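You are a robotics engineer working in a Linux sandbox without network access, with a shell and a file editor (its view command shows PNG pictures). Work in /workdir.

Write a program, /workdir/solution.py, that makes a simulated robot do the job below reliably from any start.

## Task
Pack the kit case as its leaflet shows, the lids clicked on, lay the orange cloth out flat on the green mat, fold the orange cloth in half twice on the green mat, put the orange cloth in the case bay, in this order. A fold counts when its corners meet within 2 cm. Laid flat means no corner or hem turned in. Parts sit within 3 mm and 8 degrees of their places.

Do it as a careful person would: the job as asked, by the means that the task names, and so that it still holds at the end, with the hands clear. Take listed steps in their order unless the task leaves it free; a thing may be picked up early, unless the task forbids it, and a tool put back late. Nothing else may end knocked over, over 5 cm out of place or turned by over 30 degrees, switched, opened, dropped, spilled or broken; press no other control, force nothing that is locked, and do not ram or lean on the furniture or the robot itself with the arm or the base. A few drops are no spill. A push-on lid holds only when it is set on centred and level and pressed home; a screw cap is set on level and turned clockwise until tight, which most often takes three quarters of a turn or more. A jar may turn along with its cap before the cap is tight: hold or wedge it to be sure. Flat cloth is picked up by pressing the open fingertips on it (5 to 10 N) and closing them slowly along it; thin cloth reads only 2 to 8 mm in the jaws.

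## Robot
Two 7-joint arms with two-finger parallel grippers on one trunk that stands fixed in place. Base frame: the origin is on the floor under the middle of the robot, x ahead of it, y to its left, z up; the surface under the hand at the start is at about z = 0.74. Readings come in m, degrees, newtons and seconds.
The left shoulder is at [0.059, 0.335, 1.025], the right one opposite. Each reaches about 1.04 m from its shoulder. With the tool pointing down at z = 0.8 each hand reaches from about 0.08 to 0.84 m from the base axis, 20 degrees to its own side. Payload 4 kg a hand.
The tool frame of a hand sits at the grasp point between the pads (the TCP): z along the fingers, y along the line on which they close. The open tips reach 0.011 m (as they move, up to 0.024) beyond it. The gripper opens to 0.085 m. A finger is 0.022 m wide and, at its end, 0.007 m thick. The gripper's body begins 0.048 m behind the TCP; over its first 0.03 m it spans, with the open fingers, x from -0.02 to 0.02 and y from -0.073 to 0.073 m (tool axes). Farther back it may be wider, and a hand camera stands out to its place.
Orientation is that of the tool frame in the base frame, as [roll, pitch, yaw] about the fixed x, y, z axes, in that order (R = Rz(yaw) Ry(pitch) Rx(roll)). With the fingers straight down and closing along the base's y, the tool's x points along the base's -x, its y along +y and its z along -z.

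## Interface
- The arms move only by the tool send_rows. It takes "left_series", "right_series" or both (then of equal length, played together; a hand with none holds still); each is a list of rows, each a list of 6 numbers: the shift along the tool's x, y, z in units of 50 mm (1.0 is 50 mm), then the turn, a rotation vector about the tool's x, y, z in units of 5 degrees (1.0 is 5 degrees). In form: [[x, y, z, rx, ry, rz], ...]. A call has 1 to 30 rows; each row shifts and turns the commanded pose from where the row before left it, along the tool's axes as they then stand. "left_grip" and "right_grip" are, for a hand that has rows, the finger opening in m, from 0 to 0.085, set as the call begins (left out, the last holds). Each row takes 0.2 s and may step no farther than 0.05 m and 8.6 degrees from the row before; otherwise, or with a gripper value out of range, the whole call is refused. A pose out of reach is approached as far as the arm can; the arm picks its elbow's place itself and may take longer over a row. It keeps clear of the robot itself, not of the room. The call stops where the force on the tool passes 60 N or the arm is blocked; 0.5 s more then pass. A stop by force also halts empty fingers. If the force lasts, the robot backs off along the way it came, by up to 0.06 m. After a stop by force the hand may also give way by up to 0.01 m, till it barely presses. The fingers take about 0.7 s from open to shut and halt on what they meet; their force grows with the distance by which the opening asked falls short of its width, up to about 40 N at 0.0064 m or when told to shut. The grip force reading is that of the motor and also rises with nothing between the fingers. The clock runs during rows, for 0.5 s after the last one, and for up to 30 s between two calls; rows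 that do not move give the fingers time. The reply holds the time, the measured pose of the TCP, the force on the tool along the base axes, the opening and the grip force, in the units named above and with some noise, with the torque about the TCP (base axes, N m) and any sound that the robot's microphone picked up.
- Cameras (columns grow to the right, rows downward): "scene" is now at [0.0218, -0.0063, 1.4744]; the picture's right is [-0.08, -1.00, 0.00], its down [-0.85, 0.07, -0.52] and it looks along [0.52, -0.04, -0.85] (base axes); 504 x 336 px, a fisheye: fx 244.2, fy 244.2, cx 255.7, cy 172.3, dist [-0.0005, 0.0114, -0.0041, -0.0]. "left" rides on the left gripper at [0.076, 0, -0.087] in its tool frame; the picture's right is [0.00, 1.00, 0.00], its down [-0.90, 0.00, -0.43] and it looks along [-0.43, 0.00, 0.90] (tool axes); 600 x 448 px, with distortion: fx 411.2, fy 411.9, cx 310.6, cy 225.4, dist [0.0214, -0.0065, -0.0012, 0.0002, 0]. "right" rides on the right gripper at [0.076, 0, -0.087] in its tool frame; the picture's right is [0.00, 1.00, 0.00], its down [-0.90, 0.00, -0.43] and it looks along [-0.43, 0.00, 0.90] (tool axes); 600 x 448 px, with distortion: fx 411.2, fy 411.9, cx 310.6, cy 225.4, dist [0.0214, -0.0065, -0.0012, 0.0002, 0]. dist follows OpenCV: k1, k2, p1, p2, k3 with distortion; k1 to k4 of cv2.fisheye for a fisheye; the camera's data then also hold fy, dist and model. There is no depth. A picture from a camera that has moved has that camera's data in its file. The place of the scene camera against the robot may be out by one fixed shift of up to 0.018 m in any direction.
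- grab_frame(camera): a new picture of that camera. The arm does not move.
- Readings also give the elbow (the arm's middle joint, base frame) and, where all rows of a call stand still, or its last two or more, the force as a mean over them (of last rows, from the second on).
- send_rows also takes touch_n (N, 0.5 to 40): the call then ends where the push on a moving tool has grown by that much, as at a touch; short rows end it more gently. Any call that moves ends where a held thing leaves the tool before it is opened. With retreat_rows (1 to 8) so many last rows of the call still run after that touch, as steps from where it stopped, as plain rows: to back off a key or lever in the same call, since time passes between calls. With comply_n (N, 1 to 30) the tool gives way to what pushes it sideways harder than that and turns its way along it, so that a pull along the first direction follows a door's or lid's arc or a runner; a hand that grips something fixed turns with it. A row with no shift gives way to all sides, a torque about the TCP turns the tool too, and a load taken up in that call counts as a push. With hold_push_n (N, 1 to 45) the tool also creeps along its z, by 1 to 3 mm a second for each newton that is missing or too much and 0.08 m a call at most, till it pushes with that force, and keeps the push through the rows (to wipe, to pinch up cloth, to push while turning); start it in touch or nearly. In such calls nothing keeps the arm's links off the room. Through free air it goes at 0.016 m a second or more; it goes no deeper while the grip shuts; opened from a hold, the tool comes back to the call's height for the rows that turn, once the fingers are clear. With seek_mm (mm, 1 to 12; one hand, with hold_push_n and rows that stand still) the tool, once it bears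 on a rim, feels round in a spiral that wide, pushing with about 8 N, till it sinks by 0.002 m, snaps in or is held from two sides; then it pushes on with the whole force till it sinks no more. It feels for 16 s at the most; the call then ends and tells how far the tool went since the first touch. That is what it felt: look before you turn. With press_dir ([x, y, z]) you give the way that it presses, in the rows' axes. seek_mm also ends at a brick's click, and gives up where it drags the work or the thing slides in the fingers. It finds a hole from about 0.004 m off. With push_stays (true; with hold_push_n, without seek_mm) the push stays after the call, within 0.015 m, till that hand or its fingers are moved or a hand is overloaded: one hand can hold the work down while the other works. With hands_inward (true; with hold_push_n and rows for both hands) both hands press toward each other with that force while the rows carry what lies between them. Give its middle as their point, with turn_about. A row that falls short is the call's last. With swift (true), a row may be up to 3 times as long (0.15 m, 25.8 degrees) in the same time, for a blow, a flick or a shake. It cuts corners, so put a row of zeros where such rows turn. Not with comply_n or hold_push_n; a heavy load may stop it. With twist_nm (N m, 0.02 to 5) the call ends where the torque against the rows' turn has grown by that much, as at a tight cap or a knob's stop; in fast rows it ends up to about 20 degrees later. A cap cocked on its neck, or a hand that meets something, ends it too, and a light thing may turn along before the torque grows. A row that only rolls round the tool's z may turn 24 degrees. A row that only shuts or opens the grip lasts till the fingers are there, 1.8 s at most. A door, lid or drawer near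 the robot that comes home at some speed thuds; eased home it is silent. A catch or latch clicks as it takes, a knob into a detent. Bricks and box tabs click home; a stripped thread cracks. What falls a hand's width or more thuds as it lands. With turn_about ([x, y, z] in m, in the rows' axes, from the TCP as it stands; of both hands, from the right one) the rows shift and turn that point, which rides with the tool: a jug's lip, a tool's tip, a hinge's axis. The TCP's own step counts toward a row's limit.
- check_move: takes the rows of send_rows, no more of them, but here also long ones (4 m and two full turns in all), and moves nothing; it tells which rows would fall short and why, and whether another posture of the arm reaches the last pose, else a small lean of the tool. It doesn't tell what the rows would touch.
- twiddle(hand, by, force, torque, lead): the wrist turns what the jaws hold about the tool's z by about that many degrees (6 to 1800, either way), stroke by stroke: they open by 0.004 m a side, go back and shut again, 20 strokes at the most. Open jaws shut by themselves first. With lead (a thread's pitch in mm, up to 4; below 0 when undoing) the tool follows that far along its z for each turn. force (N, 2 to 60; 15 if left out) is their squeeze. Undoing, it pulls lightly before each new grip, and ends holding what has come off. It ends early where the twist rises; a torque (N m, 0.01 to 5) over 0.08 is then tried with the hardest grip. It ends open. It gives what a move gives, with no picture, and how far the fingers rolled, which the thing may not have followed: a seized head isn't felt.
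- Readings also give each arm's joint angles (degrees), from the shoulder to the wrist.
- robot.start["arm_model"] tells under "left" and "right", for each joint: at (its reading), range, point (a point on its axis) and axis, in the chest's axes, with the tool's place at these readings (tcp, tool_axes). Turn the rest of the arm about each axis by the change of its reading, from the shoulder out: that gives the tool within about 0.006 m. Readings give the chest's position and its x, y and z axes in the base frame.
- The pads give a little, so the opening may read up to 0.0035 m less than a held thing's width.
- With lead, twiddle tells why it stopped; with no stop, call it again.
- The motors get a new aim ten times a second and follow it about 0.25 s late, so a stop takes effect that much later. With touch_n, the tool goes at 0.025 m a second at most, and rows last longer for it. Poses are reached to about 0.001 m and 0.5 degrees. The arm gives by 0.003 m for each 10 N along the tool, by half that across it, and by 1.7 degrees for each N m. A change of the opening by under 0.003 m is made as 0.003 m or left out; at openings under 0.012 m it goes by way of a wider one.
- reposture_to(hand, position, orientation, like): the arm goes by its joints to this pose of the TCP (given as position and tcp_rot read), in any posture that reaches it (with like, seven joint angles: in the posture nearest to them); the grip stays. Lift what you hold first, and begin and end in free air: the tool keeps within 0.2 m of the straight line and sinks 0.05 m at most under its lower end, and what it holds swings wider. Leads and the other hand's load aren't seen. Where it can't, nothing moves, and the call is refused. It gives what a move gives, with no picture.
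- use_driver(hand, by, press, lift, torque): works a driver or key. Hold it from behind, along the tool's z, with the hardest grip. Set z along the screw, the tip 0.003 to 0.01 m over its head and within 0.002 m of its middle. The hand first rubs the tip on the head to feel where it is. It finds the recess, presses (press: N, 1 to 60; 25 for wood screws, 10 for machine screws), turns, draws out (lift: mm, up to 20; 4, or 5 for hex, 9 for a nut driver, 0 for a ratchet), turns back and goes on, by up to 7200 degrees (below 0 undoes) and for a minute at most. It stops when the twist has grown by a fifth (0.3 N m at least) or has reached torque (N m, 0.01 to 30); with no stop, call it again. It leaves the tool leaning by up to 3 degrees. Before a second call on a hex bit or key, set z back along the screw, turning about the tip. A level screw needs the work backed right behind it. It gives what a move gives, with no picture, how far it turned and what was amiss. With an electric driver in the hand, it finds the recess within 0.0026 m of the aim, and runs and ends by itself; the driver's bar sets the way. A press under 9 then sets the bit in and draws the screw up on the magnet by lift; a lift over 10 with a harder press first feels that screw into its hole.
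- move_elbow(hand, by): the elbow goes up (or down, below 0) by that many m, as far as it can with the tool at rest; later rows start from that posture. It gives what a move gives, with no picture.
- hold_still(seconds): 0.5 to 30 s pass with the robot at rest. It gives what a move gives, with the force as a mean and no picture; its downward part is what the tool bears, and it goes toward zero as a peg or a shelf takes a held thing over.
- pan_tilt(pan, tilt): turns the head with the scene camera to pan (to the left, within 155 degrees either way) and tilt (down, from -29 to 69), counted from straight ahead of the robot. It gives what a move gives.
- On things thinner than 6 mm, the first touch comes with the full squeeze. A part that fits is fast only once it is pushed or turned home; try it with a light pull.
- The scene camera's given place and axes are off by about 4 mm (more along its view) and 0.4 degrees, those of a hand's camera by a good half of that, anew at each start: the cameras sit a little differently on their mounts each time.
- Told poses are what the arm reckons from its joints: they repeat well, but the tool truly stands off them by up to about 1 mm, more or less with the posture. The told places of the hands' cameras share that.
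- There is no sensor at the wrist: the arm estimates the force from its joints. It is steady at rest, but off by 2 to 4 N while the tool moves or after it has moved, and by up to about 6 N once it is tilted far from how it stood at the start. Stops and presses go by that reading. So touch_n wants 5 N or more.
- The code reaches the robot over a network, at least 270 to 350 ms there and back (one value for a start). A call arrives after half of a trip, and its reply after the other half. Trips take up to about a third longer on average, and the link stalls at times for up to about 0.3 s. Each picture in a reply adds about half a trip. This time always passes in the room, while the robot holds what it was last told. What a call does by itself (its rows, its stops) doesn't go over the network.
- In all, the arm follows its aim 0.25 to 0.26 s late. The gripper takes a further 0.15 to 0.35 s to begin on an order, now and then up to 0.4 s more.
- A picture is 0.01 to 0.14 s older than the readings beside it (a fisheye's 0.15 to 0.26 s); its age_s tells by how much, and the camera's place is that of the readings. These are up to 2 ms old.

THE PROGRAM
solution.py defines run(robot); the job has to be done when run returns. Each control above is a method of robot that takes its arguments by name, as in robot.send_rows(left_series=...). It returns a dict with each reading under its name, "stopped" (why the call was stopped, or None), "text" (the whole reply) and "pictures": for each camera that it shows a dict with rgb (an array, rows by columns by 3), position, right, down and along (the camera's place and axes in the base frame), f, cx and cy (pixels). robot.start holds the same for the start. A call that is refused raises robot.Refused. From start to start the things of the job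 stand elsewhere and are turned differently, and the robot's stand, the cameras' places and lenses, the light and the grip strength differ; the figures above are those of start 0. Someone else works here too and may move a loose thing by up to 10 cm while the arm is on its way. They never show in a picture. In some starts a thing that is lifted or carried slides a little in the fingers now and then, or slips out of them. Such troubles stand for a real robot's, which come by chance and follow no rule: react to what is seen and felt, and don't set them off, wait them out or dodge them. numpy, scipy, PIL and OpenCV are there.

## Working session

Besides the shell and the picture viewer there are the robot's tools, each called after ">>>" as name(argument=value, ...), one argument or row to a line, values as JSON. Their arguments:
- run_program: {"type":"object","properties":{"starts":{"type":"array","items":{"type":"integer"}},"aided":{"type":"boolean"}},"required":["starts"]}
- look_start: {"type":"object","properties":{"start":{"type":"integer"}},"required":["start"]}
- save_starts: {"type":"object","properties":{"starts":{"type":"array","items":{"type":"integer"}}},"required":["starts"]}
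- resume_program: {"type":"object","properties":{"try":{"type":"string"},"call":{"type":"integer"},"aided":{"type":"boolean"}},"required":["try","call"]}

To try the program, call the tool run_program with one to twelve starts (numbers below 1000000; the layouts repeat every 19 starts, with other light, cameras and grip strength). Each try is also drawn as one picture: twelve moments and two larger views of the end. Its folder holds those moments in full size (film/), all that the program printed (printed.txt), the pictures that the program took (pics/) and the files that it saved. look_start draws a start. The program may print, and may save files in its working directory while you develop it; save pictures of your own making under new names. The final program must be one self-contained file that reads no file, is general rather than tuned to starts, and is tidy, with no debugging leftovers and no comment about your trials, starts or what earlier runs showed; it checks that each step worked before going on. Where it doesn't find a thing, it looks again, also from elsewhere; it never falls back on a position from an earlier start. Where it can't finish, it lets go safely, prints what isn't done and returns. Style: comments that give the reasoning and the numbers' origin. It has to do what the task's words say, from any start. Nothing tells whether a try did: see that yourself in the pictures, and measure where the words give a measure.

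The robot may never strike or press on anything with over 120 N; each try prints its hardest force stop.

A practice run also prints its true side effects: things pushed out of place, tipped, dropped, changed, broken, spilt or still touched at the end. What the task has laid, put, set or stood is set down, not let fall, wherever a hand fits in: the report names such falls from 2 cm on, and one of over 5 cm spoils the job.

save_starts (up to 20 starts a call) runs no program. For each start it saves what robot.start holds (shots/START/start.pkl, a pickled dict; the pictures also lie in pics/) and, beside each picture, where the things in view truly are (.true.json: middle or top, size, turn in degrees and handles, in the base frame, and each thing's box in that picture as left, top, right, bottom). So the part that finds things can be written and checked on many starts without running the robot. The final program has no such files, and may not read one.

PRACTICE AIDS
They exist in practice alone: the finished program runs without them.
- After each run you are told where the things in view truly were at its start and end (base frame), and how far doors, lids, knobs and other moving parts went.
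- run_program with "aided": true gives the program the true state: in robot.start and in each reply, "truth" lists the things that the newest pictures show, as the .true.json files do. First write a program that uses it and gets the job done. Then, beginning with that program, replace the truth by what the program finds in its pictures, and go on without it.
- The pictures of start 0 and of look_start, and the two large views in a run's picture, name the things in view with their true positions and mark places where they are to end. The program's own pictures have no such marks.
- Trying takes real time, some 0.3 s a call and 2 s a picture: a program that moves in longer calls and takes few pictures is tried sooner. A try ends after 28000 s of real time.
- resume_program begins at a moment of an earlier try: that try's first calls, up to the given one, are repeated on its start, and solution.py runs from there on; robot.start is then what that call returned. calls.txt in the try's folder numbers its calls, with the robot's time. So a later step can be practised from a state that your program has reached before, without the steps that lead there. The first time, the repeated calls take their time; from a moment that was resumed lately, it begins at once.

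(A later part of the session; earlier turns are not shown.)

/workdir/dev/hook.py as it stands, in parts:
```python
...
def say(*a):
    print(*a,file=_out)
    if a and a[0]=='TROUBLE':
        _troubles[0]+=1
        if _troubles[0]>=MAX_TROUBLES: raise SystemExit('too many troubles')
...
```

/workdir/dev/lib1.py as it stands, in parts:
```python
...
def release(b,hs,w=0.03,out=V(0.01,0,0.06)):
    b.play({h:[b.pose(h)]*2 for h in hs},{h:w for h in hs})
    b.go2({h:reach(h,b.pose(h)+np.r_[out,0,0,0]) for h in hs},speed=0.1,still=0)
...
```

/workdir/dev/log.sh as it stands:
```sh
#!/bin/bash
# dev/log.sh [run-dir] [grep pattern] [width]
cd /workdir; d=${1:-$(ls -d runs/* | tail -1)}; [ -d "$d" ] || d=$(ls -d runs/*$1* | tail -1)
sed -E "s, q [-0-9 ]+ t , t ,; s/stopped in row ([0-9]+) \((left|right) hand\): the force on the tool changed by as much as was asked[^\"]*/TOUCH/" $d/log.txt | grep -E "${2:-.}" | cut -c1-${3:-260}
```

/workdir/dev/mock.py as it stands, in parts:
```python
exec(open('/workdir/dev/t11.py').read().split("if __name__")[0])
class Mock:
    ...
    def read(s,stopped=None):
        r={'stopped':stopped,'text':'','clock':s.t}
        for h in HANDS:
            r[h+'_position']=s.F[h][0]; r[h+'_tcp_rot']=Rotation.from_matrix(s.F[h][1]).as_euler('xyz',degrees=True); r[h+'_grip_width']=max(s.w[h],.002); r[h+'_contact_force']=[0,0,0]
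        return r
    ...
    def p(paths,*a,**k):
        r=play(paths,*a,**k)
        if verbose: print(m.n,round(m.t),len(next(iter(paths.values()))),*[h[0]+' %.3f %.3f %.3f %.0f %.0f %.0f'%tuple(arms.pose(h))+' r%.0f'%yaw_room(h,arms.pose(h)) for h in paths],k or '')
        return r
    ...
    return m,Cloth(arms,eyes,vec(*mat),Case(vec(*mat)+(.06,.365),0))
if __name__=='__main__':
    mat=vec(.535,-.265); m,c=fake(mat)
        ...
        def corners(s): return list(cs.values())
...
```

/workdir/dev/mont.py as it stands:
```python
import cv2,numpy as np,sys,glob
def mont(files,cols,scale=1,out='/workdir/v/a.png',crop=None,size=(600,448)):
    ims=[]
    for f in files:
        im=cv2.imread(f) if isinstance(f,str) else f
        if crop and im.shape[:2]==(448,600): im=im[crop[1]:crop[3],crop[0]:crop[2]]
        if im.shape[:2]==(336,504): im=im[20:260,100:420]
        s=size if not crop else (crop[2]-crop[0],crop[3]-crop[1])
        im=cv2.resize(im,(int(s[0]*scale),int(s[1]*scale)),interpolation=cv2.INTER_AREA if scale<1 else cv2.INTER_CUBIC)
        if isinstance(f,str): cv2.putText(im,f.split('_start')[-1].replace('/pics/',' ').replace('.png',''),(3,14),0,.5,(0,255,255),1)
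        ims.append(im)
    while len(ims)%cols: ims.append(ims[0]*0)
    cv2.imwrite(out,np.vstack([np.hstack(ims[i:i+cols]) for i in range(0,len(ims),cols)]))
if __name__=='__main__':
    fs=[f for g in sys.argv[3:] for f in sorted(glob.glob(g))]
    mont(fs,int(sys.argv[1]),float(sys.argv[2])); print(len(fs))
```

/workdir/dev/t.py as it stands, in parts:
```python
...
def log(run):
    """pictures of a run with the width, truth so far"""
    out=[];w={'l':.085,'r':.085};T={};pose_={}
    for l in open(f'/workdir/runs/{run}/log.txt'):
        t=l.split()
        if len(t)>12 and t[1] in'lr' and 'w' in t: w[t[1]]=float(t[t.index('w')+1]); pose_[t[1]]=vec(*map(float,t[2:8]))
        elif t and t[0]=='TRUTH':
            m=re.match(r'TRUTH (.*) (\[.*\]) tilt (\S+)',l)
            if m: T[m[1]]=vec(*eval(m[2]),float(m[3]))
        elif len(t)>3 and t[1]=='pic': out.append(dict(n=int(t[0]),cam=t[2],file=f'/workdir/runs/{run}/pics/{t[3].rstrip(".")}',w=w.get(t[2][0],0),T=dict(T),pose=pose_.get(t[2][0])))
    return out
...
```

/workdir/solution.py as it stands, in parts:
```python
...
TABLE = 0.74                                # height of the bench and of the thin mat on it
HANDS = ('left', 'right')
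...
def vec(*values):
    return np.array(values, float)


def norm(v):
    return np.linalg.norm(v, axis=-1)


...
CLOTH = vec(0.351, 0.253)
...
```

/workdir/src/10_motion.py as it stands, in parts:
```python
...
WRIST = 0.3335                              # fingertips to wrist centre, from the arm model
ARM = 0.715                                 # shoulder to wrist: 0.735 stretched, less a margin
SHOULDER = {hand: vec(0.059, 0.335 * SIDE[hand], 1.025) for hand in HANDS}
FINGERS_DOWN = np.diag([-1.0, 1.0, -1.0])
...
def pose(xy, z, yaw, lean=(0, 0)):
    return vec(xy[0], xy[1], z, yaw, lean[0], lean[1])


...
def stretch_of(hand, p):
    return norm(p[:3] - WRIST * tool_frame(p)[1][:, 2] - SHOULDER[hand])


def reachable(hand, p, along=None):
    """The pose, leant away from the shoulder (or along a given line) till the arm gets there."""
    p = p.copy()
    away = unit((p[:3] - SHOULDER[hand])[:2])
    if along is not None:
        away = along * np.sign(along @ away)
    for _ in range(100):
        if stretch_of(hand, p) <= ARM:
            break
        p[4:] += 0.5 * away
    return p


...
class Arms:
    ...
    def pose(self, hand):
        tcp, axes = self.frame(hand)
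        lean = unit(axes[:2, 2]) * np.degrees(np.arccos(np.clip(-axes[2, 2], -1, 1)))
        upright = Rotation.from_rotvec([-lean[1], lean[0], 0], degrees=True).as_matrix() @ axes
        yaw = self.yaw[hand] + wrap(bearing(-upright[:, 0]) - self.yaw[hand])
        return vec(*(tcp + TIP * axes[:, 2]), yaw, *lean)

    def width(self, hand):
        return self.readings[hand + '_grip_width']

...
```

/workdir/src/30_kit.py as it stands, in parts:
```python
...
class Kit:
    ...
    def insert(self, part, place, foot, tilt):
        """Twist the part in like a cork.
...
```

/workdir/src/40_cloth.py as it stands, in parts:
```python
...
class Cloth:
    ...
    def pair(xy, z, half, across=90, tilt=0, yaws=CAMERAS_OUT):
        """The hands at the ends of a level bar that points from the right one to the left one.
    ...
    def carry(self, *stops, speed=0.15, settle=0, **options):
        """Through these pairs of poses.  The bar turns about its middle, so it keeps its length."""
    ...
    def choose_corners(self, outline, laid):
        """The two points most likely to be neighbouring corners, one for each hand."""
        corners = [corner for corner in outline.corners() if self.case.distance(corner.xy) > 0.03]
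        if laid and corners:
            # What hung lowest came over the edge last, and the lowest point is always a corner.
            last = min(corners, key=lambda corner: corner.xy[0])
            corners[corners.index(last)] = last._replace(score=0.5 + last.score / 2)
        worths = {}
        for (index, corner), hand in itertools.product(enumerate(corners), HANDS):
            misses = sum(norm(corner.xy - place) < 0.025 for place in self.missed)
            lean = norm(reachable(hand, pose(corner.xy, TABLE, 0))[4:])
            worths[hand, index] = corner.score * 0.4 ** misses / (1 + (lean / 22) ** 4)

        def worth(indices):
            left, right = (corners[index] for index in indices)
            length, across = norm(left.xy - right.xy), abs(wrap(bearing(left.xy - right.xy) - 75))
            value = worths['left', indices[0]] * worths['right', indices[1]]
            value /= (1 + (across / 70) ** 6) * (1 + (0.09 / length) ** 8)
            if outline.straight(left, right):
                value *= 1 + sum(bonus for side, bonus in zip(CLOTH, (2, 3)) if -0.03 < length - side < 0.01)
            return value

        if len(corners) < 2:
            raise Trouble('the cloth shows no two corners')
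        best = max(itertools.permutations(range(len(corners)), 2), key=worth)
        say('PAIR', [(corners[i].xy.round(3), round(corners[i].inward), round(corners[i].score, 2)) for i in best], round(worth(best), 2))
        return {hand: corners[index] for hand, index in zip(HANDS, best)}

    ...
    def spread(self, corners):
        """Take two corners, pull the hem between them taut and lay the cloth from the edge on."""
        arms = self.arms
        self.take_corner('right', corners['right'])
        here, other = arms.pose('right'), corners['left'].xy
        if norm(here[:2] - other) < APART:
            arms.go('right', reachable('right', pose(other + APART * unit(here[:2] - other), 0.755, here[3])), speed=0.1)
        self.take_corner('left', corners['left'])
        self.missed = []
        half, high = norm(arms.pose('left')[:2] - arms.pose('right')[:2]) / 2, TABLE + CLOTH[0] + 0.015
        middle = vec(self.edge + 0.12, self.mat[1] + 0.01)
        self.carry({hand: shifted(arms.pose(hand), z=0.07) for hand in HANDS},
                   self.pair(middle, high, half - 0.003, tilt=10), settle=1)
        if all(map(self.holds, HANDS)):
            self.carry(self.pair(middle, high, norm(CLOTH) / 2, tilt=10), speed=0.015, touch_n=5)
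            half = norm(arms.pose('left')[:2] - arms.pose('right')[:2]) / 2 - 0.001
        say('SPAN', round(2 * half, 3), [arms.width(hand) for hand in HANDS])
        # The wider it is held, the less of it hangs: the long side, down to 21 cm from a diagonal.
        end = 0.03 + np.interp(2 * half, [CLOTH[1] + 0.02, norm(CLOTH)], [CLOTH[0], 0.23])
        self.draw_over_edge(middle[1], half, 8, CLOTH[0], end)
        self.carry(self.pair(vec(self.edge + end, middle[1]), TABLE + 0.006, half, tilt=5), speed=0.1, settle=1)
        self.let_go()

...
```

```bash
cd /workdir; grep -h FAIL runs/029*/log.txt | cut -c1-300; dev/log.sh runs/030_start20 . 190 | tail -75; python3 dev/mont.py 3 0.7 $(ls runs/030_start20/pics/*.png | tail -6)
```

```text
FAIL 7 a hand fell short of its pose
TRUTH dark pusher [0.606, 0.109, 0.774] tilt 0 yaw 59.0
TRUTH red pot lid [0.607, 0.285, 0.79] tilt 0 yaw -6.0
TRUTH yellow pot lid [0.607, 0.225, 0.79] tilt 0 yaw -112.0
TRUTH blue pot lid [0.607, 0.164, 0.79] tilt 0 yaw -35.0
TRUTH kit case [0.695, 0.2, 0.755] tilt 0 yaw -90.0
1 l 0.4004 0.3997 1.0006 -180 -0 -0 F 0.5 0.8 0.3 w 0.0851 0.1 t 371.4 392 {'hand': 'left'} 
2 r 0.4003 -0.4001 1.0001 -180 0 -0 F 0.2 -0.8 -0.4 w 0.0851 0.1 t 372.7 393 {'hand': 'right'} 
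4 pic scene 237_scene [[0.574, -0.074, 0.741], [0.667, -0.186, 0.741], [0.689, -0.153, 0.741], [0.717, 0.017, 0.741]] 0.26 0.808
5 r 0.6029 -0.1593 1.0591 -180 25 -0 F -0.6 -0.6 0.3 w 0.0851 0.0 t 377.7 400  
6 pic right 239_right
7 r 0.4848 -0.2401 0.9301 -180 0 0 F 2.2 0.2 1.6 w 0.0851 0.1 t 380.6 403  
8 pic right 241_right
9 r 0.4852 -0.2397 0.8695 -90 -0 0 F -0.5 -0.8 2.0 w 0.0851 0.1 t 384.6 407  
10 pic right 243_right
11 r 0.4852 -0.2392 0.8703 -245 0 0 F -0.6 -0.1 0.4 w 0.0851 0.0 t 390.0 412  
12 r 0.4848 -0.2401 0.8697 -260 0 0 F 0.0 -0.6 -0.4 w 0.0851 0.0 t 391.5 414  
13 pic right 246_right
14 r 0.4846 -0.2400 0.8806 -260 0 0 F 0.3 -0.4 -2.1 w 0.0851 0.1 t 393.5 417  
15 r 0.3999 -0.3993 1.0013 -180 -0 -0 F 0.7 0.2 -0.1 w 0.0851 0.0 t 396.5 419  
FIX [-0.00016589  0.00169048  0.00128623 -0.00177518  0.00647707  0.00168987] MAT [ 0.6325 -0.165 ]
16 l 0.6277 0.2045 1.0597 180 25 -0 F 0.5 1.4 1.8 w 0.0851 0.0 t 399.4 421  
17 pic left 251_left
18 l 0.4000 0.4001 0.9999 180 0 0 F 0.3 0.9 0.6 w 0.0851 0.0 t 402.9 426  
18 r 0.6103 -0.1648 1.0600 -180 25 -0 F -0.1 -0.2 0.4 w 0.0851 0.0 t 402.9 426  
19 pic right 253_right
SHEET 0.25 [ 0.6678 -0.0842] -70.4 [0.1578 0.1557] 0.0649
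PAIR [(array([0.715, 0.015]), -117, np.float64(0.92)), (array([ 0.665, -0.185]), 121, np.float64(0.85))] 0.78
20 r 0.6594 -0.1763 0.8089 -149 -0 0 F 0.6 0.3 0.5 w 0.0365 0.1 t 406.5 430  
21 pic right 255_right
CORNER right [ 0.6646 -0.1859] 120 0.87
22 r 0.6595 -0.1759 0.7579 -149 -0 0 F 0.1 0.6 0.8 w 0.0365 0.1 t 408.6 434  
23 r 0.6601 -0.1761 0.7394 -150 0 -0 F 0.4 0.5 1.9 w 0.0365 0.5 t 410.7 440 {'touch_n': 5} ["TOUCH"]
24 r 0.6601 -0.1758 0.7404 -150 0 -0 F -0.7 0.2 7.5 w 0.009 0.4 t 413.0 446 {'hold_push_n': 7} 
25 r 0.6599 -0.1753 0.7401 -150 0 0 F -0.4 1.8 7.3 w 0.0019 13.2 t 419.0 460  
26 r 0.6596 -0.1762 0.7511 -150 0 -0 F 0.2 0.6 -0.6 w 0.0019 12.9 t 420.6 465  
GRIP [0.0019]
27 r 0.6589 -0.1764 0.7548 -150 -0 0 F -0.2 0.8 -1.1 w 0.0019 13.4 t 421.7 468  
28 l 0.7086 0.0054 0.8100 153 4 -2 F 0.3 1.5 0.9 w 0.0368 0.1 t 425.6 478  
29 pic left 264_left [[0.572, -0.075, 0.741], [0.665, -0.181, 0.748], [0.698, -0.169, 0.741], [0.717, 0.018, 0.741]] 0.28 0.8
CORNER left [0.7167 0.0154] -117 0.68
30 l 0.7126 0.0055 0.7579 154 3 -1 F -0.8 1.4 1.2 w 0.0368 0.0 t 427.9 486  
31 l 0.7126 0.0059 0.7412 153 3 -2 F 0.4 0.8 2.9 w 0.0368 0.2 t 429.9 491 {'touch_n': 5} ["TOUCH"]
32 l 0.7124 0.0054 0.7420 153 3 -2 F -1.3 0.8 6.3 w 0.008 0.2 t 432.0 496 {'hold_push_n': 7} 
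33 l 0.7127 0.0054 0.7420 153 3 -2 F -0.4 0.4 5.8 w 0.0019 18.7 t 433.9 501  
34 l 0.7115 0.0061 0.7530 153 3 -2 F 0.7 2.7 0.2 w 0.0019 18.6 t 435.1 504  
GRIP [0.0019]
35 l 0.5072 -0.0649 1.1050 270 0 -10 F -0.2 0.4 0.3 w 0.0019 18.5 t 440.0 520  
35 r 0.5077 -0.2474 1.1053 -270 0 10 F 1.4 0.3 -1.0 w 0.0019 13.0 t 440.0 520  
36 l 0.5070 -0.0650 1.1053 270 0 -10 F -0.4 0.2 0.5 w 0.0019 18.2 t 441.1 523  
36 r 0.5076 -0.2475 1.1054 -270 0 10 F 1.2 0.4 -0.2 w 0.0019 12.6 t 441.1 523  
37 l 0.5075 -0.0063 1.1049 270 0 -10 F 1.4 1.1 0.4 w 0.0019 18.4 t 446.0 536 {'touch_n': 5} 
37 r 0.5076 -0.3044 1.1054 -270 0 10 F -0.1 1.6 0.5 w 0.0019 12.9 t 446.0 536 {'touch_n': 5} 
38 l 0.5072 0.0518 1.1052 270 0 -10 F -0.2 -0.8 0.2 w 0.0019 18.5 t 450.9 553 {'touch_n': 5} 
38 r 0.5072 -0.3609 1.1054 -270 0 10 F -0.5 2.7 -0.1 w 0.0019 13.4 t 450.9 553 {'touch_n': 5} 
39 l 0.5068 0.0602 1.1046 270 0 -10 F 0.3 -2.1 0.3 w 0.0019 18.8 t 452.3 557 {'touch_n': 5} 
39 r 0.5070 -0.3683 1.1050 -270 0 10 F 0.2 4.8 0.0 w 0.0019 12.8 t 452.3 557 {'touch_n': 5} 
SPAN 0.426 [0.0019, 0.0019]
40 l 0.3469 0.0589 1.1060 270 -0 -8 F 0.3 -2.4 0.8 w 0.0019 18.8 t 454.4 562  
40 r 0.3474 -0.3682 1.1068 -270 -0 8 F 0.8 2.7 -0.2 w 0.0019 13.2 t 454.4 562  
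41 l 0.4241 0.0577 0.7786 270 0 -8 F -0.6 -1.8 0.6 w 0.0019 18.8 t 458.1 572  
41 r 0.4227 -0.3694 0.7791 -270 -0 8 F 0.3 1.9 0.2 w 0.0019 12.7 t 458.1 572  
42 l 0.6369 0.0577 0.7646 270 0 -8 F 0.3 -2.5 0.4 w 0.0019 18.7 t 460.7 579  
42 r 0.6367 -0.3684 0.7659 -270 0 8 F -1.1 2.8 0.7 w 0.0019 12.9 t 460.7 579  
43 l 0.6527 0.0583 0.7460 270 0 -5 F 0.2 -1.9 1.9 w 0.0019 18.5 t 462.2 584  
43 r 0.6533 -0.3677 0.7476 -270 0 5 F -1.3 2.1 3.6 w 0.0026 14.2 t 462.2 584  
44 l 0.6528 0.0596 0.7460 270 0 -4 F 0.2 1.3 0.5 w 0.0301 0.2 t 464.3 590  
44 r 0.6534 -0.3682 0.7478 -270 0 5 F -0.7 -0.5 0.1 w 0.0304 0.1 t 464.3 590  
45 l 0.6630 0.0601 0.8215 270 0 -4 F 0.0 0.5 0.8 w 0.0301 0.1 t 465.9 593  
45 r 0.6633 -0.3695 0.8218 -270 0 5 F -0.4 -0.3 -1.1 w 0.0304 0.0 t 465.9 593  
46 l 0.4006 0.4003 0.9989 180 0 -1 F -0.5 1.2 0.2 w 0.0851 0.0 t 470.0 597  
46 r 0.6113 -0.1654 1.0595 -180 25 0 F -0.7 -0.9 0.1 w 0.0851 0.0 t 470.0 597  
47 pic right 284_right [[0.502, -0.211, 0.741], [0.703, -0.287, 0.754], [0.487, -0.041, 0.741], [0.69, 0.058, 0.753]] 0.55 0.772
48 r 0.5394 -0.0452 1.0594 -180 25 -0 F 0.9 0.2 1.0 w 0.0851 0.1 t 472.7 602  
49 pic right 286_right
SHEET 0.543 [ 0.5999 -0.1151] -83.1 [0.3174 0.1598] 0.0527
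6
```

View /workdir/v/a.png

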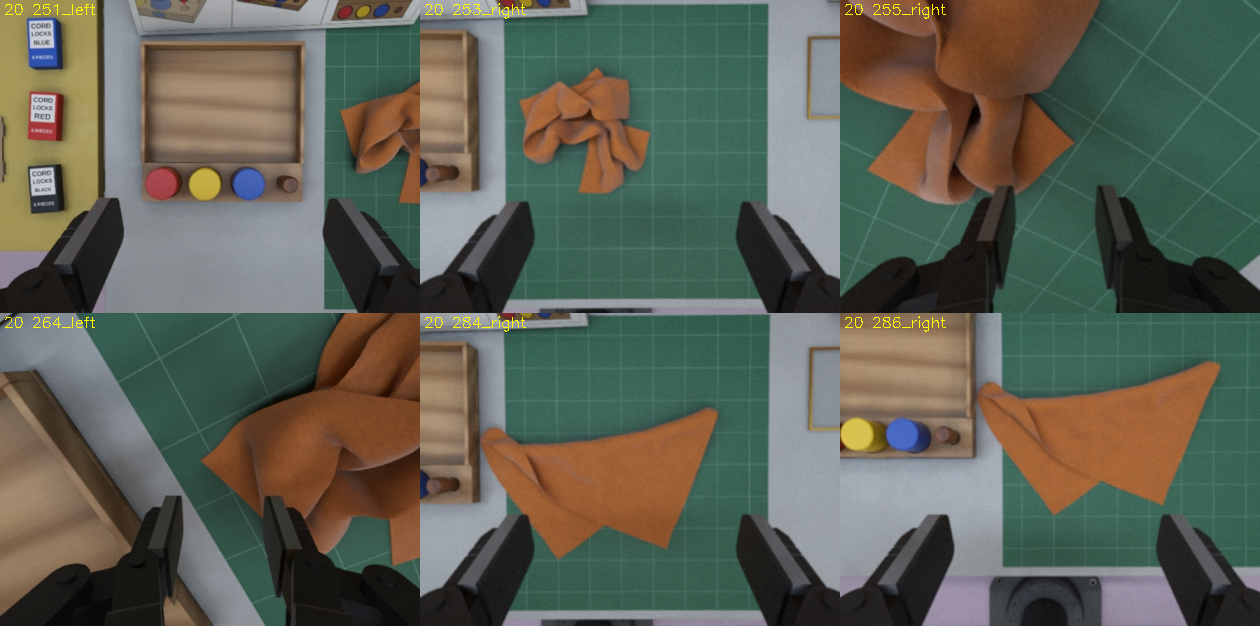

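```bash
cd /workdir; grep -B5 -A2 FAIL runs/029*/log.txt | cut -c1-420; sed -n 10,22p runs/029*/log.txt | grep ' l ' | cut -c1-140
```

```text
10 r 0.2499 -0.3798 0.8498 -270 0 8 F 0.8 -3.0 -0.2 w 0.0 16.8 q -7 5 21 142 -14 37 -49 t 28.6 36  
11 l 0.2507 -0.1374 0.8807 270 0 -10 F -0.5 0.3 1.3 w 0.0 16.8 q 83 29 27 99 -24 47 -134 t 30.1 38  
11 r 0.2513 -0.2726 0.8795 -270 -0 10 F -0.3 -2.4 -0.4 w 0.0 16.5 q 8 -2 8 141 -13 41 -80 t 30.1 38  
12 l 0.2506 -0.1373 0.7995 270 -0 -10 F 0.7 -0.2 0.4 w 0.0 16.6 q 79 36 21 104 -30 36 -128 t 36.3 43  ['right hand out of reach, approached as far as the arm can: row 2 (row 2: joint 4 at its end (1 is at the shoulder); short by 0.031 m and 0.0 degrees)']
12 r 0.2518 -0.2728 0.8313 -270 -0 10 F 1.4 -3.0 -2.2 w 0.0 17.3 q -119 -34 -86 145 -51 58 -18 t 36.3 43  
FAIL 7 a hand fell short of its pose
13 l 0.2497 -0.1374 0.8802 270 0 -10 F -1.0 -0.1 0.7 w 0.0 16.9 q 83 29 27 99 -24 47 -134 t 37.6 45  
13 r 0.2499 -0.2724 0.8800 -270 0 10 F 0.8 -2.5 -1.7 w 0.0 17.4 q -103 -31 -70 139 -41 66 -29 t 37.6 45  
4 l 0.4104 -0.1048 0.9995 270 0 0 F -0.7 -1.7 1.8 w 0.0 17.2 q 66 37 32 61 -18 86 -128 t 19.3 24  
5 l 0.4109 -0.1543 1.1066 270 -0 -10 F -1.9 -0.2 -0.5 w 0.0 16.8 q 61 36 29 42 -25 97 -132 t 20.8 26  
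6 l 0.2502 -0.1544 1.1060 270 0 -8 F -2.2 0.1 1.3 w 0.0 17.5 q 85 23 32 63 -16 88 -146 t 22.4 29  
7 l 0.2497 -0.1304 1.1060 270 -1 -8 F -2.4 -1.3 1.0 w 0.0 17.4 q 85 20 32 68 -16 87 -145 t 23.5 30  
8 l 0.2501 -0.0451 1.1058 270 0 -8 F -0.1 0.8 2.0 w 0.0 17.2 q 86 9 32 82 -9 83 -144 t 25.0 32  
9 l 0.2513 -0.0433 0.8507 270 0 -8 F -1.5 -0.5 1.6 w 0.0 17.2 q 80 24 27 114 -24 39 -127 t 27.2 34  
```

```bash
cd /workdir
python3 - <<'E'
s=open('src/10_motion.py').read()
s=s.replace('''ARM = 0.715                                 # shoulder to wrist: 0.735 stretched, less a margin
''','''ARM = 0.26, 0.715                           # shoulder to wrist: the elbow allows 0.23 to 0.735
''')
s=s.replace('''    """The pose, leant away from the shoulder (or along a given line) till the arm gets there."""''','''    """The pose, leant from or to the shoulder (or along a given line) till the arm gets there."""''')
s=s.replace('''        if stretch_of(hand, p) <= ARM:
            break
        p[4:] += 0.5 * away
''','''        stretch = stretch_of(hand, p)
        if ARM[0] <= stretch <= ARM[1]:
            break
        p[4:] += 0.5 * away * np.sign(stretch - ARM[1])
''')
open('src/10_motion.py','w').write(s)
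s=open('src/40_cloth.py').read()
s=s.replace('''            last = min(corners, key=lambda corner: corner.xy[0])
            corners[corners.index(last)] = last._replace(score=0.5 + last.score / 2)
''','''            corners.sort(key=lambda corner: corner.xy[0])
            corners[0] = corners[0]._replace(score=0.5 + corners[0].score / 2)
''')
s=s.replace('''            self.carry(self.pair(middle, high, norm(CLOTH) / 2, tilt=10), speed=0.015, touch_n=5)
            half = norm(arms.pose('left')[:2] - arms.pose('right')[:2]) / 2 - 0.001
        say('SPAN', round(2 * half, 3), [arms.width(hand) for hand in HANDS])
''','''            self.carry(self.pair(middle, high, norm(CLOTH) / 2 - 0.012, tilt=10), speed=0.015, touch_n=5)
            half = norm(arms.pose('left')[:2] - arms.pose('right')[:2]) / 2 - 0.001
        say('SPAN', round(2 * half, 3), [arms.width(hand) for hand in HANDS])
''')
s=s.replace('''        self.carry(self.pair(vec(self.edge + end, middle[1]), TABLE + 0.006, half, tilt=5), speed=0.1, settle=1)
''','''        # Let go under tension, it would jump.
        self.carry(self.pair(vec(self.edge + end, middle[1]), TABLE + 0.006, 0.98 * half, tilt=5), speed=0.1, settle=1)
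''')
open('src/40_cloth.py','w').write(s)
E
grep -n "ARM" src/*.py | grep -v "^src/10"; cat src/*.py dev/hook.py dev/y5.py > solution.py; python3 dev/mock.py | sed -n '18,20p;62,66p'; sed -i 's/^for run in \[.*/for run in []:/' dev/t12.py; python3 dev/t12.py | tail -2
```

```text
15 29 21 l 0.410 -0.173 1.106 270 -0 -10 r25 r 0.410 -0.337 1.106 -270 -0 10 r80 
16 32 41 l 0.410 -0.131 1.106 270 -0 -10 r27 r 0.410 -0.379 1.106 -270 -0 10 r87 {'touch_n': 5}
SPAN 0.246 [0.002, 0.002]
54 112 5 l 0.472 -0.147 0.897 269 -0 -10 r32 r 0.468 -0.283 0.896 -271 0 10 r71 
55 115 8 l 0.250 -0.137 0.882 270 0 -10 r12 r 0.250 -0.273 0.881 -270 0 10 r62 
56 117 7 l 0.325 -0.137 0.778 270 0 -10 r19 r 0.325 -0.273 0.778 -270 -0 10 r67 
57 119 7 l 0.485 -0.137 0.765 270 0 -10 r32 r 0.485 -0.273 0.765 -270 -0 10 r72 
58 121 2 l 0.500 -0.137 0.753 270 0 -10 r33 r 0.500 -0.273 0.753 -270 -0 10 r72 
016_start5 Sheet(xy=array([ 0.604 , -0.0581]), yaw=np.float64(-89.86419806247682), size=array([0.1798, 0.1326]), flaw=np.float64(0.00653586723059254)) 0
PAIR [(array([0.537, 0.033]), -45, np.float64(0.96)), (array([ 0.541, -0.144]), 42, np.float64(0.81))] 0.77
```

>>> resume_program(
  try="027_start20",
  call=195,
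  aided=true,
)

```text
start 20: the program ran to its end; ended at 785 s after 182 calls; force stops 0; side effects: none; picture: runs/031_start20/film.png
truly, at the start (base frame, m): red parts pot middle [0.459, 0.237, 0.761], turned -97.0 degrees; yellow parts pot middle [0.521, 0.317, 0.761], turned -104.0 degrees; blue parts pot middle [0.539, -0.135, 0.761], turned 137.0 degrees; dark pusher middle [0.54, 0.172, 0.768], turned 139.0 degrees; red pot lid middle [0.592, 0.362, 0.748], turned -6.0 degrees; yellow pot lid middle [0.474, 0.123, 0.748], turned -111.0 degrees; blue pot lid middle [0.44, 0.338, 0.748], turned -35.0 degrees; orange cloth middle [0.678, -0.089, 0.762], its own corners [[0.574, -0.074, 0.741], [0.667, -0.186, 0.741], [0.689, -0.153, 0.741], [0.717, 0.017, 0.741]], 26% lying open; green mat top [0.635, -0.165, 0.74], turned -90.0 degrees; case bay top [0.721, 0.2, 0.746], turned -90.0 degrees; kit case middle [0.695, 0.2, 0.755], turned -90.0 degrees; black lock pack middle [0.595, 0.47, 0.748], turned -86.0 degrees; red lock pack middle [0.705, 0.47, 0.748], turned -93.0 degrees
truly, at the end (base frame, m): red parts pot middle [0.607, 0.285, 0.767], turned -97.0 degrees; yellow parts pot middle [0.607, 0.225, 0.767], turned -174.0 degrees; blue parts pot middle [0.607, 0.164, 0.767], turned 57.0 degrees; dark pusher middle [0.606, 0.109, 0.774], turned 59.0 degrees; red pot lid middle [0.607, 0.285, 0.79], turned -6.0 degrees; yellow pot lid middle [0.607, 0.225, 0.79], turned -112.0 degrees; blue pot lid middle [0.607, 0.164, 0.79], turned -35.0 degrees; orange cloth middle [0.541, -0.092, 0.747], its own corners [[0.442, -0.112, 0.741], [0.439, -0.115, 0.742], [0.494, -0.188, 0.746], [0.51, -0.193, 0.741]], 29% lying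 open; green mat top [0.635, -0.165, 0.74], turned -90.0 degrees; case bay top [0.721, 0.2, 0.746], turned -90.0 degrees; black lock pack middle [0.595, 0.47, 0.748], turned -86.0 degrees; brown mailer right front ear middle [0.568, 0.65, 0.741], turned to -0.0 degrees (shut 90.0, open 0.0); red lock pack middle [0.705, 0.47, 0.748], turned -93.0 degrees; brown mailer right inner wall middle [0.655, 0.571, 0.741], turned to 0.0 degrees (shut 90.0, open 0.0); kit case middle [0.695, 0.2, 0.755], turned -90.0 degrees
truly, parts that move: brown mailer right inner wall turns from 90 (shut) to 0 (open) degrees: 0 at the start, 0 to 0 on the way, 0 at the end; brown mailer right front ear turns from 90 (shut) to 0 (open) degrees: -0 at the start, -0 to -0 on the way, -0 at the end; brown mailer right outer wall turns from 90 (shut) to 0 (open) degrees: -0 at the start, -0 to -0 on the way, -0 at the end
```

```bash
cd /workdir; cat > dev/cl.py <<'E'
# dev/cl.py run [montage cols] : cloth summary of a run, and a montage of its overhead views
import sys,re,glob,cv2,numpy as np
sys.path.insert(0,'/workdir/dev'); from mont import mont
def summary(run,show=True):
    L=open(f'/workdir/runs/{run}/log.txt').read().split('\n'); ims=[]; last=None; t=''; C=''
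    for l in L:
        w=l.split()
        if not w: continue
        m=re.search(r' t ([\d.]+) (\d+)',l)
        if m: t=f'{float(m[1]):.0f}/{m[2]}'; n=w[0]
        if len(w)>3 and w[1]=='pic':
            last=f'/workdir/runs/{run}/pics/{w[3].rstrip(".")}.png'
            if '[[' in l: c=np.array(eval(l[l.index('[['):l.index(']]')+2])); C=' '.join('%.0f,%.0f,%.0f'%tuple((p-(0,0,.74))*1000) for p in c)+' '+l[l.index(']]')+3:]
        if w[0] in('SHEET','BAY'):
            ims.append(last)
            if show: print(n,t,re.sub(r' +',' ',l),'|',C)
        elif show and w[0] in('PAIR','SPAN','GRIP','TROUBLE','END','REFUSED','NOTE'): print('   ',re.sub(r'np.float64|array| ','',l) if w[0]=='PAIR' else l[:200])
    return ims,last
if __name__=='__main__':
    ims,last=summary(sys.argv[1]); mont(ims+[last]*(last not in ims),int(sys.argv[2]) if len(sys.argv)>2 else 4,.75,crop=(70,0,530,448))
E
python3 dev/cl.py 031_start20
```

```text
18 403/44 SHEET 0.25 [ 0.6673 -0.0846] -70.4 [0.1577 0.1555] 0.0644 | 574,-74,1 667,-186,1 689,-153,1 717,17,1 0.26 0.808
    PAIR[(([0.714,0.015]),-117,(0.93)),(([0.572,-0.076]),-52,(0.92))]0.8
    GRIP [0.0]
    GRIP [0.0019]
    GRIP [0.0]
    GRIP [0.0016]
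    SPAN 0.283 [0.0016, 0.0019]
60 493/336 SHEET 0.828 [ 0.6901 -0.1392] 82.4 [0.3218 0.2493] 0.0752 | 800,-294,7 555,-260,24 590,39,1 700,-53,3 0.82 0.764
    PAIR[(([0.59,0.038]),-53,(0.94)),(([0.544,-0.28]),34,(0.83))]2.35
    GRIP [0.0013]
    GRIP [0.0019]
    TROUBLE stopped in row 8 (right hand): the held thing left the tool; the commanded pose is now the measured one
83 542/491 SHEET 0.493 [ 0.6114 -0.0914] 59.6 [0.2513 0.1961] 0.0546 | 710,-169,6 471,-138,5 700,-29,24 626,4,7 0.49 0.782
    PAIR[(([0.711,-0.196]),134,(0.94)),(([0.46,-0.167]),29,(0.96))]0.49
    GRIP [0.0016]
    GRIP [0.0029]
    SPAN 0.231 [0.0026, 0.0013]
110 608/733 SHEET 0.884 [ 0.6155 -0.1415] -4.5 [0.3161 0.2494] 0.0113 | 773,-21,15 755,-257,23 450,-252,1 477,2,1 0.89 0.763
    PAIR[(([0.476,0.001]),-55,(0.93)),(([0.448,-0.252]),40,(0.96))]3.55
    GRIP [0.0019]
    GRIP [0.0019]
    SPAN 0.227 [0.0019, 0.0019]
134 669/914 SHEET 0.999 [ 0.6176 -0.1605] -1.1 [0.3483 0.255 ] 0.0119 | 449,-29,1 444,-279,8 789,-281,13 783,-47,10 0.98 0.753
147 700/974 SHEET 1.004 [ 0.6216 -0.1608] -1.4 [0.3515 0.2541] 0.0065 | 452,-28,1 445,-281,6 796,-285,7 799,-46,8 0.99 0.748
    GRIP [0.0026, 0.0026]
162 741/1101 SHEET 1.042 [ 0.565 -0.1002] 10.4 [0.2601 0.1782] 0.0101 | 710,-152,5 462,-205,1 458,-210,5 699,-160,15 0.51 0.756
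    GRIP [0.0038, 0.0026]
181 785/1259 SHEET 1.136 [ 0.5381 -0.1014] -89.3 [0.1742 0.1512] 0.0294 | 442,-112,1 439,-115,2 494,-188,6 510,-193,1 0.29 0.762
    END TROUBLE the fold is not neat
```

View /workdir/v/a.png

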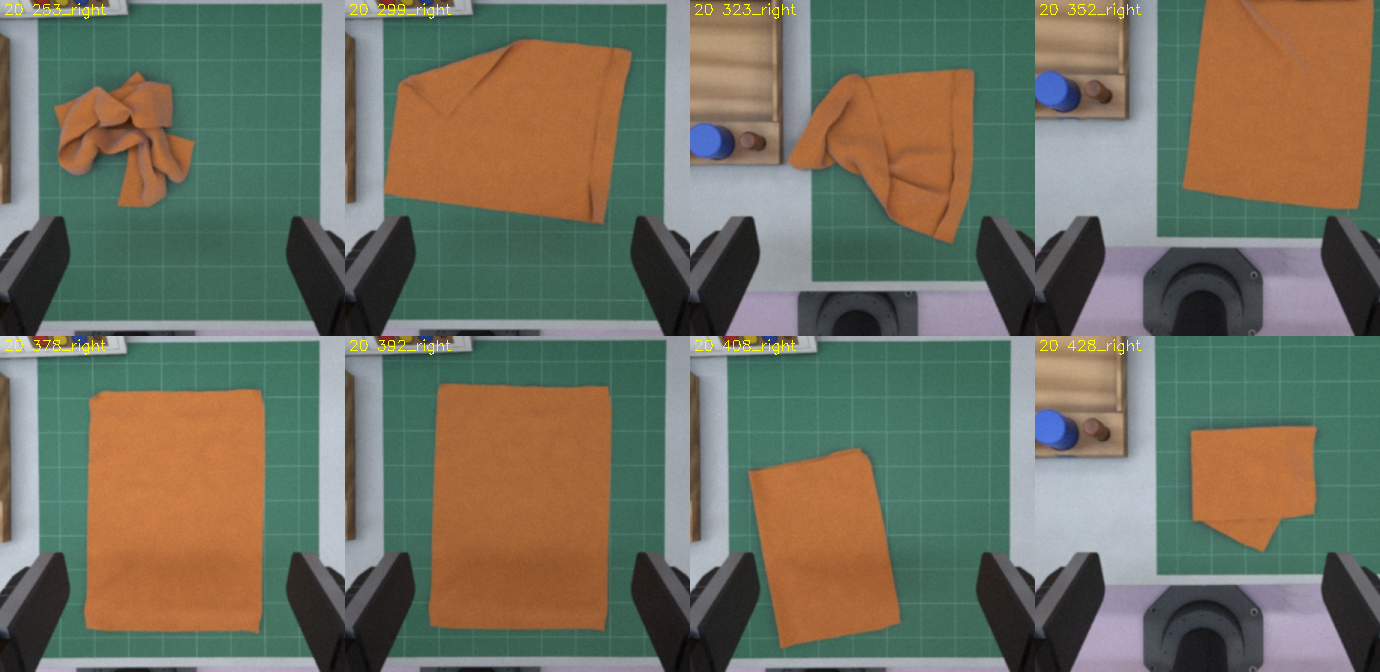

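```bash
cd /workdir; dev/log.sh runs/031_start20 . 215 | awk '$1>=111 && $1<=147 || $1=="CORNER"' | sed -E 's/ t [0-9.]+ [0-9]+//' | grep -v -E "^(12[789]|13[0-3]|13[567]|14[1236]) " | tail -42; ls runs/031_start20/pics | grep png | tail -22 | tr '\n' ' '
```

```text
CORNER right [ 0.5718 -0.0748] -54 0.9
CORNER right [ 0.5653 -0.0721] -47 0.83
CORNER left [0.7164 0.0143] -117 0.67
CORNER left [0.7197 0.0358] -106 0.87
CORNER right [ 0.5446 -0.2787] 36 0.93
CORNER left [0.5879 0.0329] -55 0.95
CORNER right [ 0.4588 -0.1631] 24 0.85
CORNER left [ 0.7042 -0.2056] 131 0.93
111 pic right 352_right
112 r 0.4551 -0.2465 0.8107 -230 -0 -0 F 0.8 0.8 0.9 w 0.0358 0.0  
113 pic right 355_right
CORNER right [ 0.4478 -0.251 ] 41 0.85
114 r 0.4564 -0.2436 0.7582 -229 -0 -0 F -0.3 0.4 0.2 w 0.0358 0.1  
115 r 0.4556 -0.2438 0.7399 -229 0 0 F -0.5 0.5 2.6 w 0.0358 0.0 {'touch_n': 5} ["TOUCH"]
116 r 0.4567 -0.2431 0.7409 -229 0 0 F -1.1 0.3 7.1 w 0.008 0.0 {'hold_push_n': 7} 
117 r 0.4572 -0.2432 0.7407 -229 0 0 F 0.0 1.1 6.8 w 0.0019 30.6  
118 r 0.4563 -0.2438 0.7536 -229 0 -0 F 0.6 -0.3 -0.3 w 0.0019 31.3  
119 l 0.4829 -0.0076 0.8103 215 -0 0 F 0.5 1.0 -1.2 w 0.0358 0.0  
120 pic left 362_left [[0.758, -0.03, 0.757], [0.741, -0.267, 0.763], [0.458, -0.246, 0.753], [0.458, -0.013, 0.741]] 0.87 0.763
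CORNER left [ 0.4609 -0.0138] -52 0.97
121 l 0.4686 -0.0218 0.7584 218 0 -0 F 0.0 0.9 0.8 w 0.0358 0.1  
122 l 0.4680 -0.0229 0.7404 218 0 -0 F -0.1 1.4 1.4 w 0.0358 0.1 {'touch_n': 5} ["TOUCH"]
123 l 0.4687 -0.0243 0.7415 218 0 -0 F 0.0 1.5 7.1 w 0.0083 0.1 {'hold_push_n': 7} 
124 l 0.4689 -0.0254 0.7412 218 0 -0 F 0.4 -1.6 6.7 w 0.0019 16.7  
125 l 0.4685 -0.0229 0.7529 218 0 -0 F 0.4 0.3 -0.3 w 0.0019 16.6  
126 l 0.5070 -0.0484 1.1063 270 -0 -10 F -0.4 1.0 -0.1 w 0.0019 17.4  
126 r 0.5066 -0.2631 1.1061 -270 -0 10 F 0.2 0.9 0.6 w 0.0019 30.9  
134 l 0.3986 0.3994 0.9984 180 0 -0 F 0.2 0.4 0.8 w 0.0851 0.1  
134 r 0.6107 -0.1664 1.0611 -180 25 0 F 0.3 -1.5 0.1 w 0.0851 0.0  
138 l 0.4539 -0.0380 0.7450 224 0 -0 F 0.9 0.5 -0.7 w 0.0 20.6  
138 r 0.4500 -0.2765 0.7460 -226 0 -0 F 0.3 1.1 -0.1 w 0.0 24.1  
139 l 0.4568 -0.0410 0.7411 224 1 -1 F -3.5 3.9 24.7 w 0.0 20.0 {'hold_push_n': 25} 
139 r 0.4502 -0.2762 0.7406 -226 0 -0 F -4.2 -1.7 24.7 w 0.0 23.8 {'hold_push_n': 25} 
140 l 0.4544 -0.0389 0.7747 224 0 -0 F 0.0 1.4 0.4 w 0.0 19.2  
140 r 0.4502 -0.2767 0.7786 -226 0 -0 F -0.2 -0.6 -1.2 w 0.0 23.5  
144 l 0.7994 -0.0509 0.7442 134 18 -9 F -3.2 3.0 25.0 w 0.0 20.5 {'hold_push_n': 25} 
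144 r 0.7857 -0.2826 0.7399 -136 3 -0 F -6.2 -0.4 25.5 w 0.0 23.5 {'hold_push_n': 25} 
145 l 0.7949 -0.0495 0.7612 134 18 -9 F 0.1 0.6 0.1 w 0.0 19.9  
145 r 0.7829 -0.2828 0.7673 -136 3 0 F 0.5 -0.1 0.4 w 0.0 23.5  
147 l 0.4008 0.4003 1.0006 180 -0 -0 F 0.2 0.2 1.2 w 0.0851 0.2  
147 r 0.6102 -0.1651 1.0592 -180 25 -0 F 0.3 -0.4 0.2 w 0.0851 0.0  
251_left.png 253_right.png 255_right.png 264_right.png 272_left.png 281_left.png 299_right.png 301_right.png 308_left.png 321_right.png 323_right.png 325_right.png 333_left.png 350_right.png 352_right.png 355_right.png 362_left.png 378_right.png 392_right.png 408_right.png 426_right.png 428_right.png 
```

```bash
cd /workdir; dev/log.sh runs/031_start20 . 215 | awk '$1>=127 && $1<=133 || $1>=150 && $1<=156 || $1>=165 && $1<=171' | sed -E 's/ t [0-9.]+ [0-9]+//' | cut -c1-110; python3 - <<'E'
import cv2,numpy as np
ims=[]
for f in('378_right','392_right'):
    im=cv2.imread(f'runs/031_start20/pics/{f}.png')
    row=[cv2.resize(im[y-30:y+30,x-30:x+30],None,fx=5,fy=5,interpolation=cv2.INTER_CUBIC) for x,y in((200,80),(415,80),(195,385),(412,388))]
    ims.append(np.hstack(row))
cv2.imwrite('v/a.png',np.vstack(ims))
E
```

```text
127 l 0.5063 -0.0411 1.1053 270 -0 -10 F -0.2 -1.5 -0.3 w 0.0019 16.6 {'touch_n': 5} ["TOUCH"]
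127 r 0.5076 -0.2697 1.1054 -270 0 11 F -0.1 3.1 1.1 w 0.0019 30.5 {'touch_n': 5} 
128 l 0.3477 -0.0422 1.1062 270 0 -8 F 2.0 -1.1 -0.3 w 0.0019 16.7  
128 r 0.3469 -0.2684 1.1064 -270 -0 8 F 1.5 2.1 0.1 w 0.0019 31.1  
129 l 0.4206 -0.0405 0.7777 270 -0 -8 F 0.2 -0.9 0.1 w 0.0019 17.2  
129 r 0.4220 -0.2689 0.7785 -270 0 8 F -0.3 1.6 0.6 w 0.0019 30.7  
130 l 0.7540 -0.0418 0.7651 270 8 -13 F -0.3 -0.4 1.1 w 0.0019 16.8  
130 r 0.7544 -0.2692 0.7646 -270 0 8 F -0.8 2.1 0.8 w 0.0019 30.9  
131 l 0.7690 -0.0439 0.7465 270 12 -11 F -0.5 -0.3 2.5 w 0.0019 16.6  
131 r 0.7686 -0.2656 0.7469 -270 0 5 F -0.5 -0.5 1.8 w 0.0019 30.5  
132 l 0.7689 -0.0438 0.7462 270 12 -11 F -0.3 0.9 3.3 w 0.0301 0.1  
132 r 0.7686 -0.2657 0.7469 -270 0 5 F -0.2 -0.5 0.5 w 0.0301 0.1  
133 l 0.7788 -0.0443 0.8210 270 15 -13 F 0.0 0.4 0.7 w 0.0301 0.0  
133 r 0.7786 -0.2652 0.8214 -270 3 5 F -0.5 -0.8 -0.6 w 0.0301 0.0  
150 l 0.6262 -0.0508 0.8013 268 0 -0 F 0.8 1.2 -0.5 w 0.0355 0.0  
150 r 0.6186 -0.2714 0.8002 -91 0 0 F 0.3 0.1 0.2 w 0.0365 0.0  
151 l 0.6241 -0.0503 0.7586 268 0 -0 F -0.2 0.0 0.7 w 0.0355 0.0  
151 r 0.6194 -0.2712 0.7578 -92 -0 -0 F 0.2 -0.6 1.0 w 0.0365 0.1  
152 l 0.6244 -0.0503 0.7406 269 0 -0 F 0.6 -0.4 0.5 w 0.0358 0.2 {'touch_n': 5} ["TOUCH"]
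153 r 0.6195 -0.2711 0.7394 -91 0 0 F -0.1 -0.2 2.2 w 0.0365 0.1 {'touch_n': 5} ["TOUCH"]
154 l 0.6251 -0.0518 0.7415 269 0 -0 F -0.5 -0.2 6.7 w 0.008 0.2 {'hold_push_n': 7} 
154 r 0.6199 -0.2709 0.7405 -91 0 0 F -0.8 -0.3 7.0 w 0.0064 1.0 {'hold_push_n': 7} 
155 l 0.6259 -0.0511 0.7416 269 0 -1 F 1.4 -0.7 6.3 w 0.0026 19.5  
155 r 0.6212 -0.2709 0.7403 -91 0 0 F -0.1 0.1 7.9 w 0.0026 29.7  
156 l 0.6243 -0.0505 0.7501 269 -0 -0 F 0.0 1.3 0.7 w 0.0026 19.9  
156 r 0.6194 -0.2709 0.7504 -91 0 0 F 0.3 -0.2 -0.7 w 0.0026 29.9  
165 l 0.5518 -0.0331 0.8004 280 1 -10 F -0.4 0.5 0.7 w 0.0499 0.1  
165 r 0.5768 -0.1663 0.7998 -260 -2 10 F 1.2 0.2 1.3 w 0.0506 0.1  
166 l 0.5534 -0.0339 0.7588 280 2 -10 F 1.2 1.2 0.7 w 0.0499 0.1  
166 r 0.5765 -0.1665 0.7577 -260 -2 10 F 1.0 -0.2 2.1 w 0.0506 0.1  
167 l 0.5534 -0.0336 0.7401 280 2 -10 F -0.1 1.3 0.7 w 0.0499 0.2 {'touch_n': 5} ["TOUCH"]
168 r 0.5778 -0.1664 0.7401 -260 -2 10 F 0.4 -0.2 3.1 w 0.0506 0.5 {'touch_n': 5} ["TOUCH"]
169 l 0.5547 -0.0363 0.7435 280 2 -10 F 1.0 -1.7 6.3 w 0.0077 2.0 {'hold_push_n': 7} 
169 r 0.5791 -0.1657 0.7434 -260 -1 10 F 1.3 0.5 7.9 w 0.008 3.9 {'hold_push_n': 7} 
170 l 0.5556 -0.0356 0.7435 280 2 -10 F 1.1 -1.2 6.6 w 0.0038 27.0  
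170 r 0.5791 -0.1657 0.7434 -260 -1 10 F 1.1 0.4 7.8 w 0.008 3.7  
171 l 0.5529 -0.0347 0.7528 280 2 -10 F 0.8 -0.3 0.6 w 0.0038 26.2  
171 r 0.5773 -0.1666 0.7537 -260 -2 10 F -0.2 -0.5 -1.4 w 0.0026 22.1  
```

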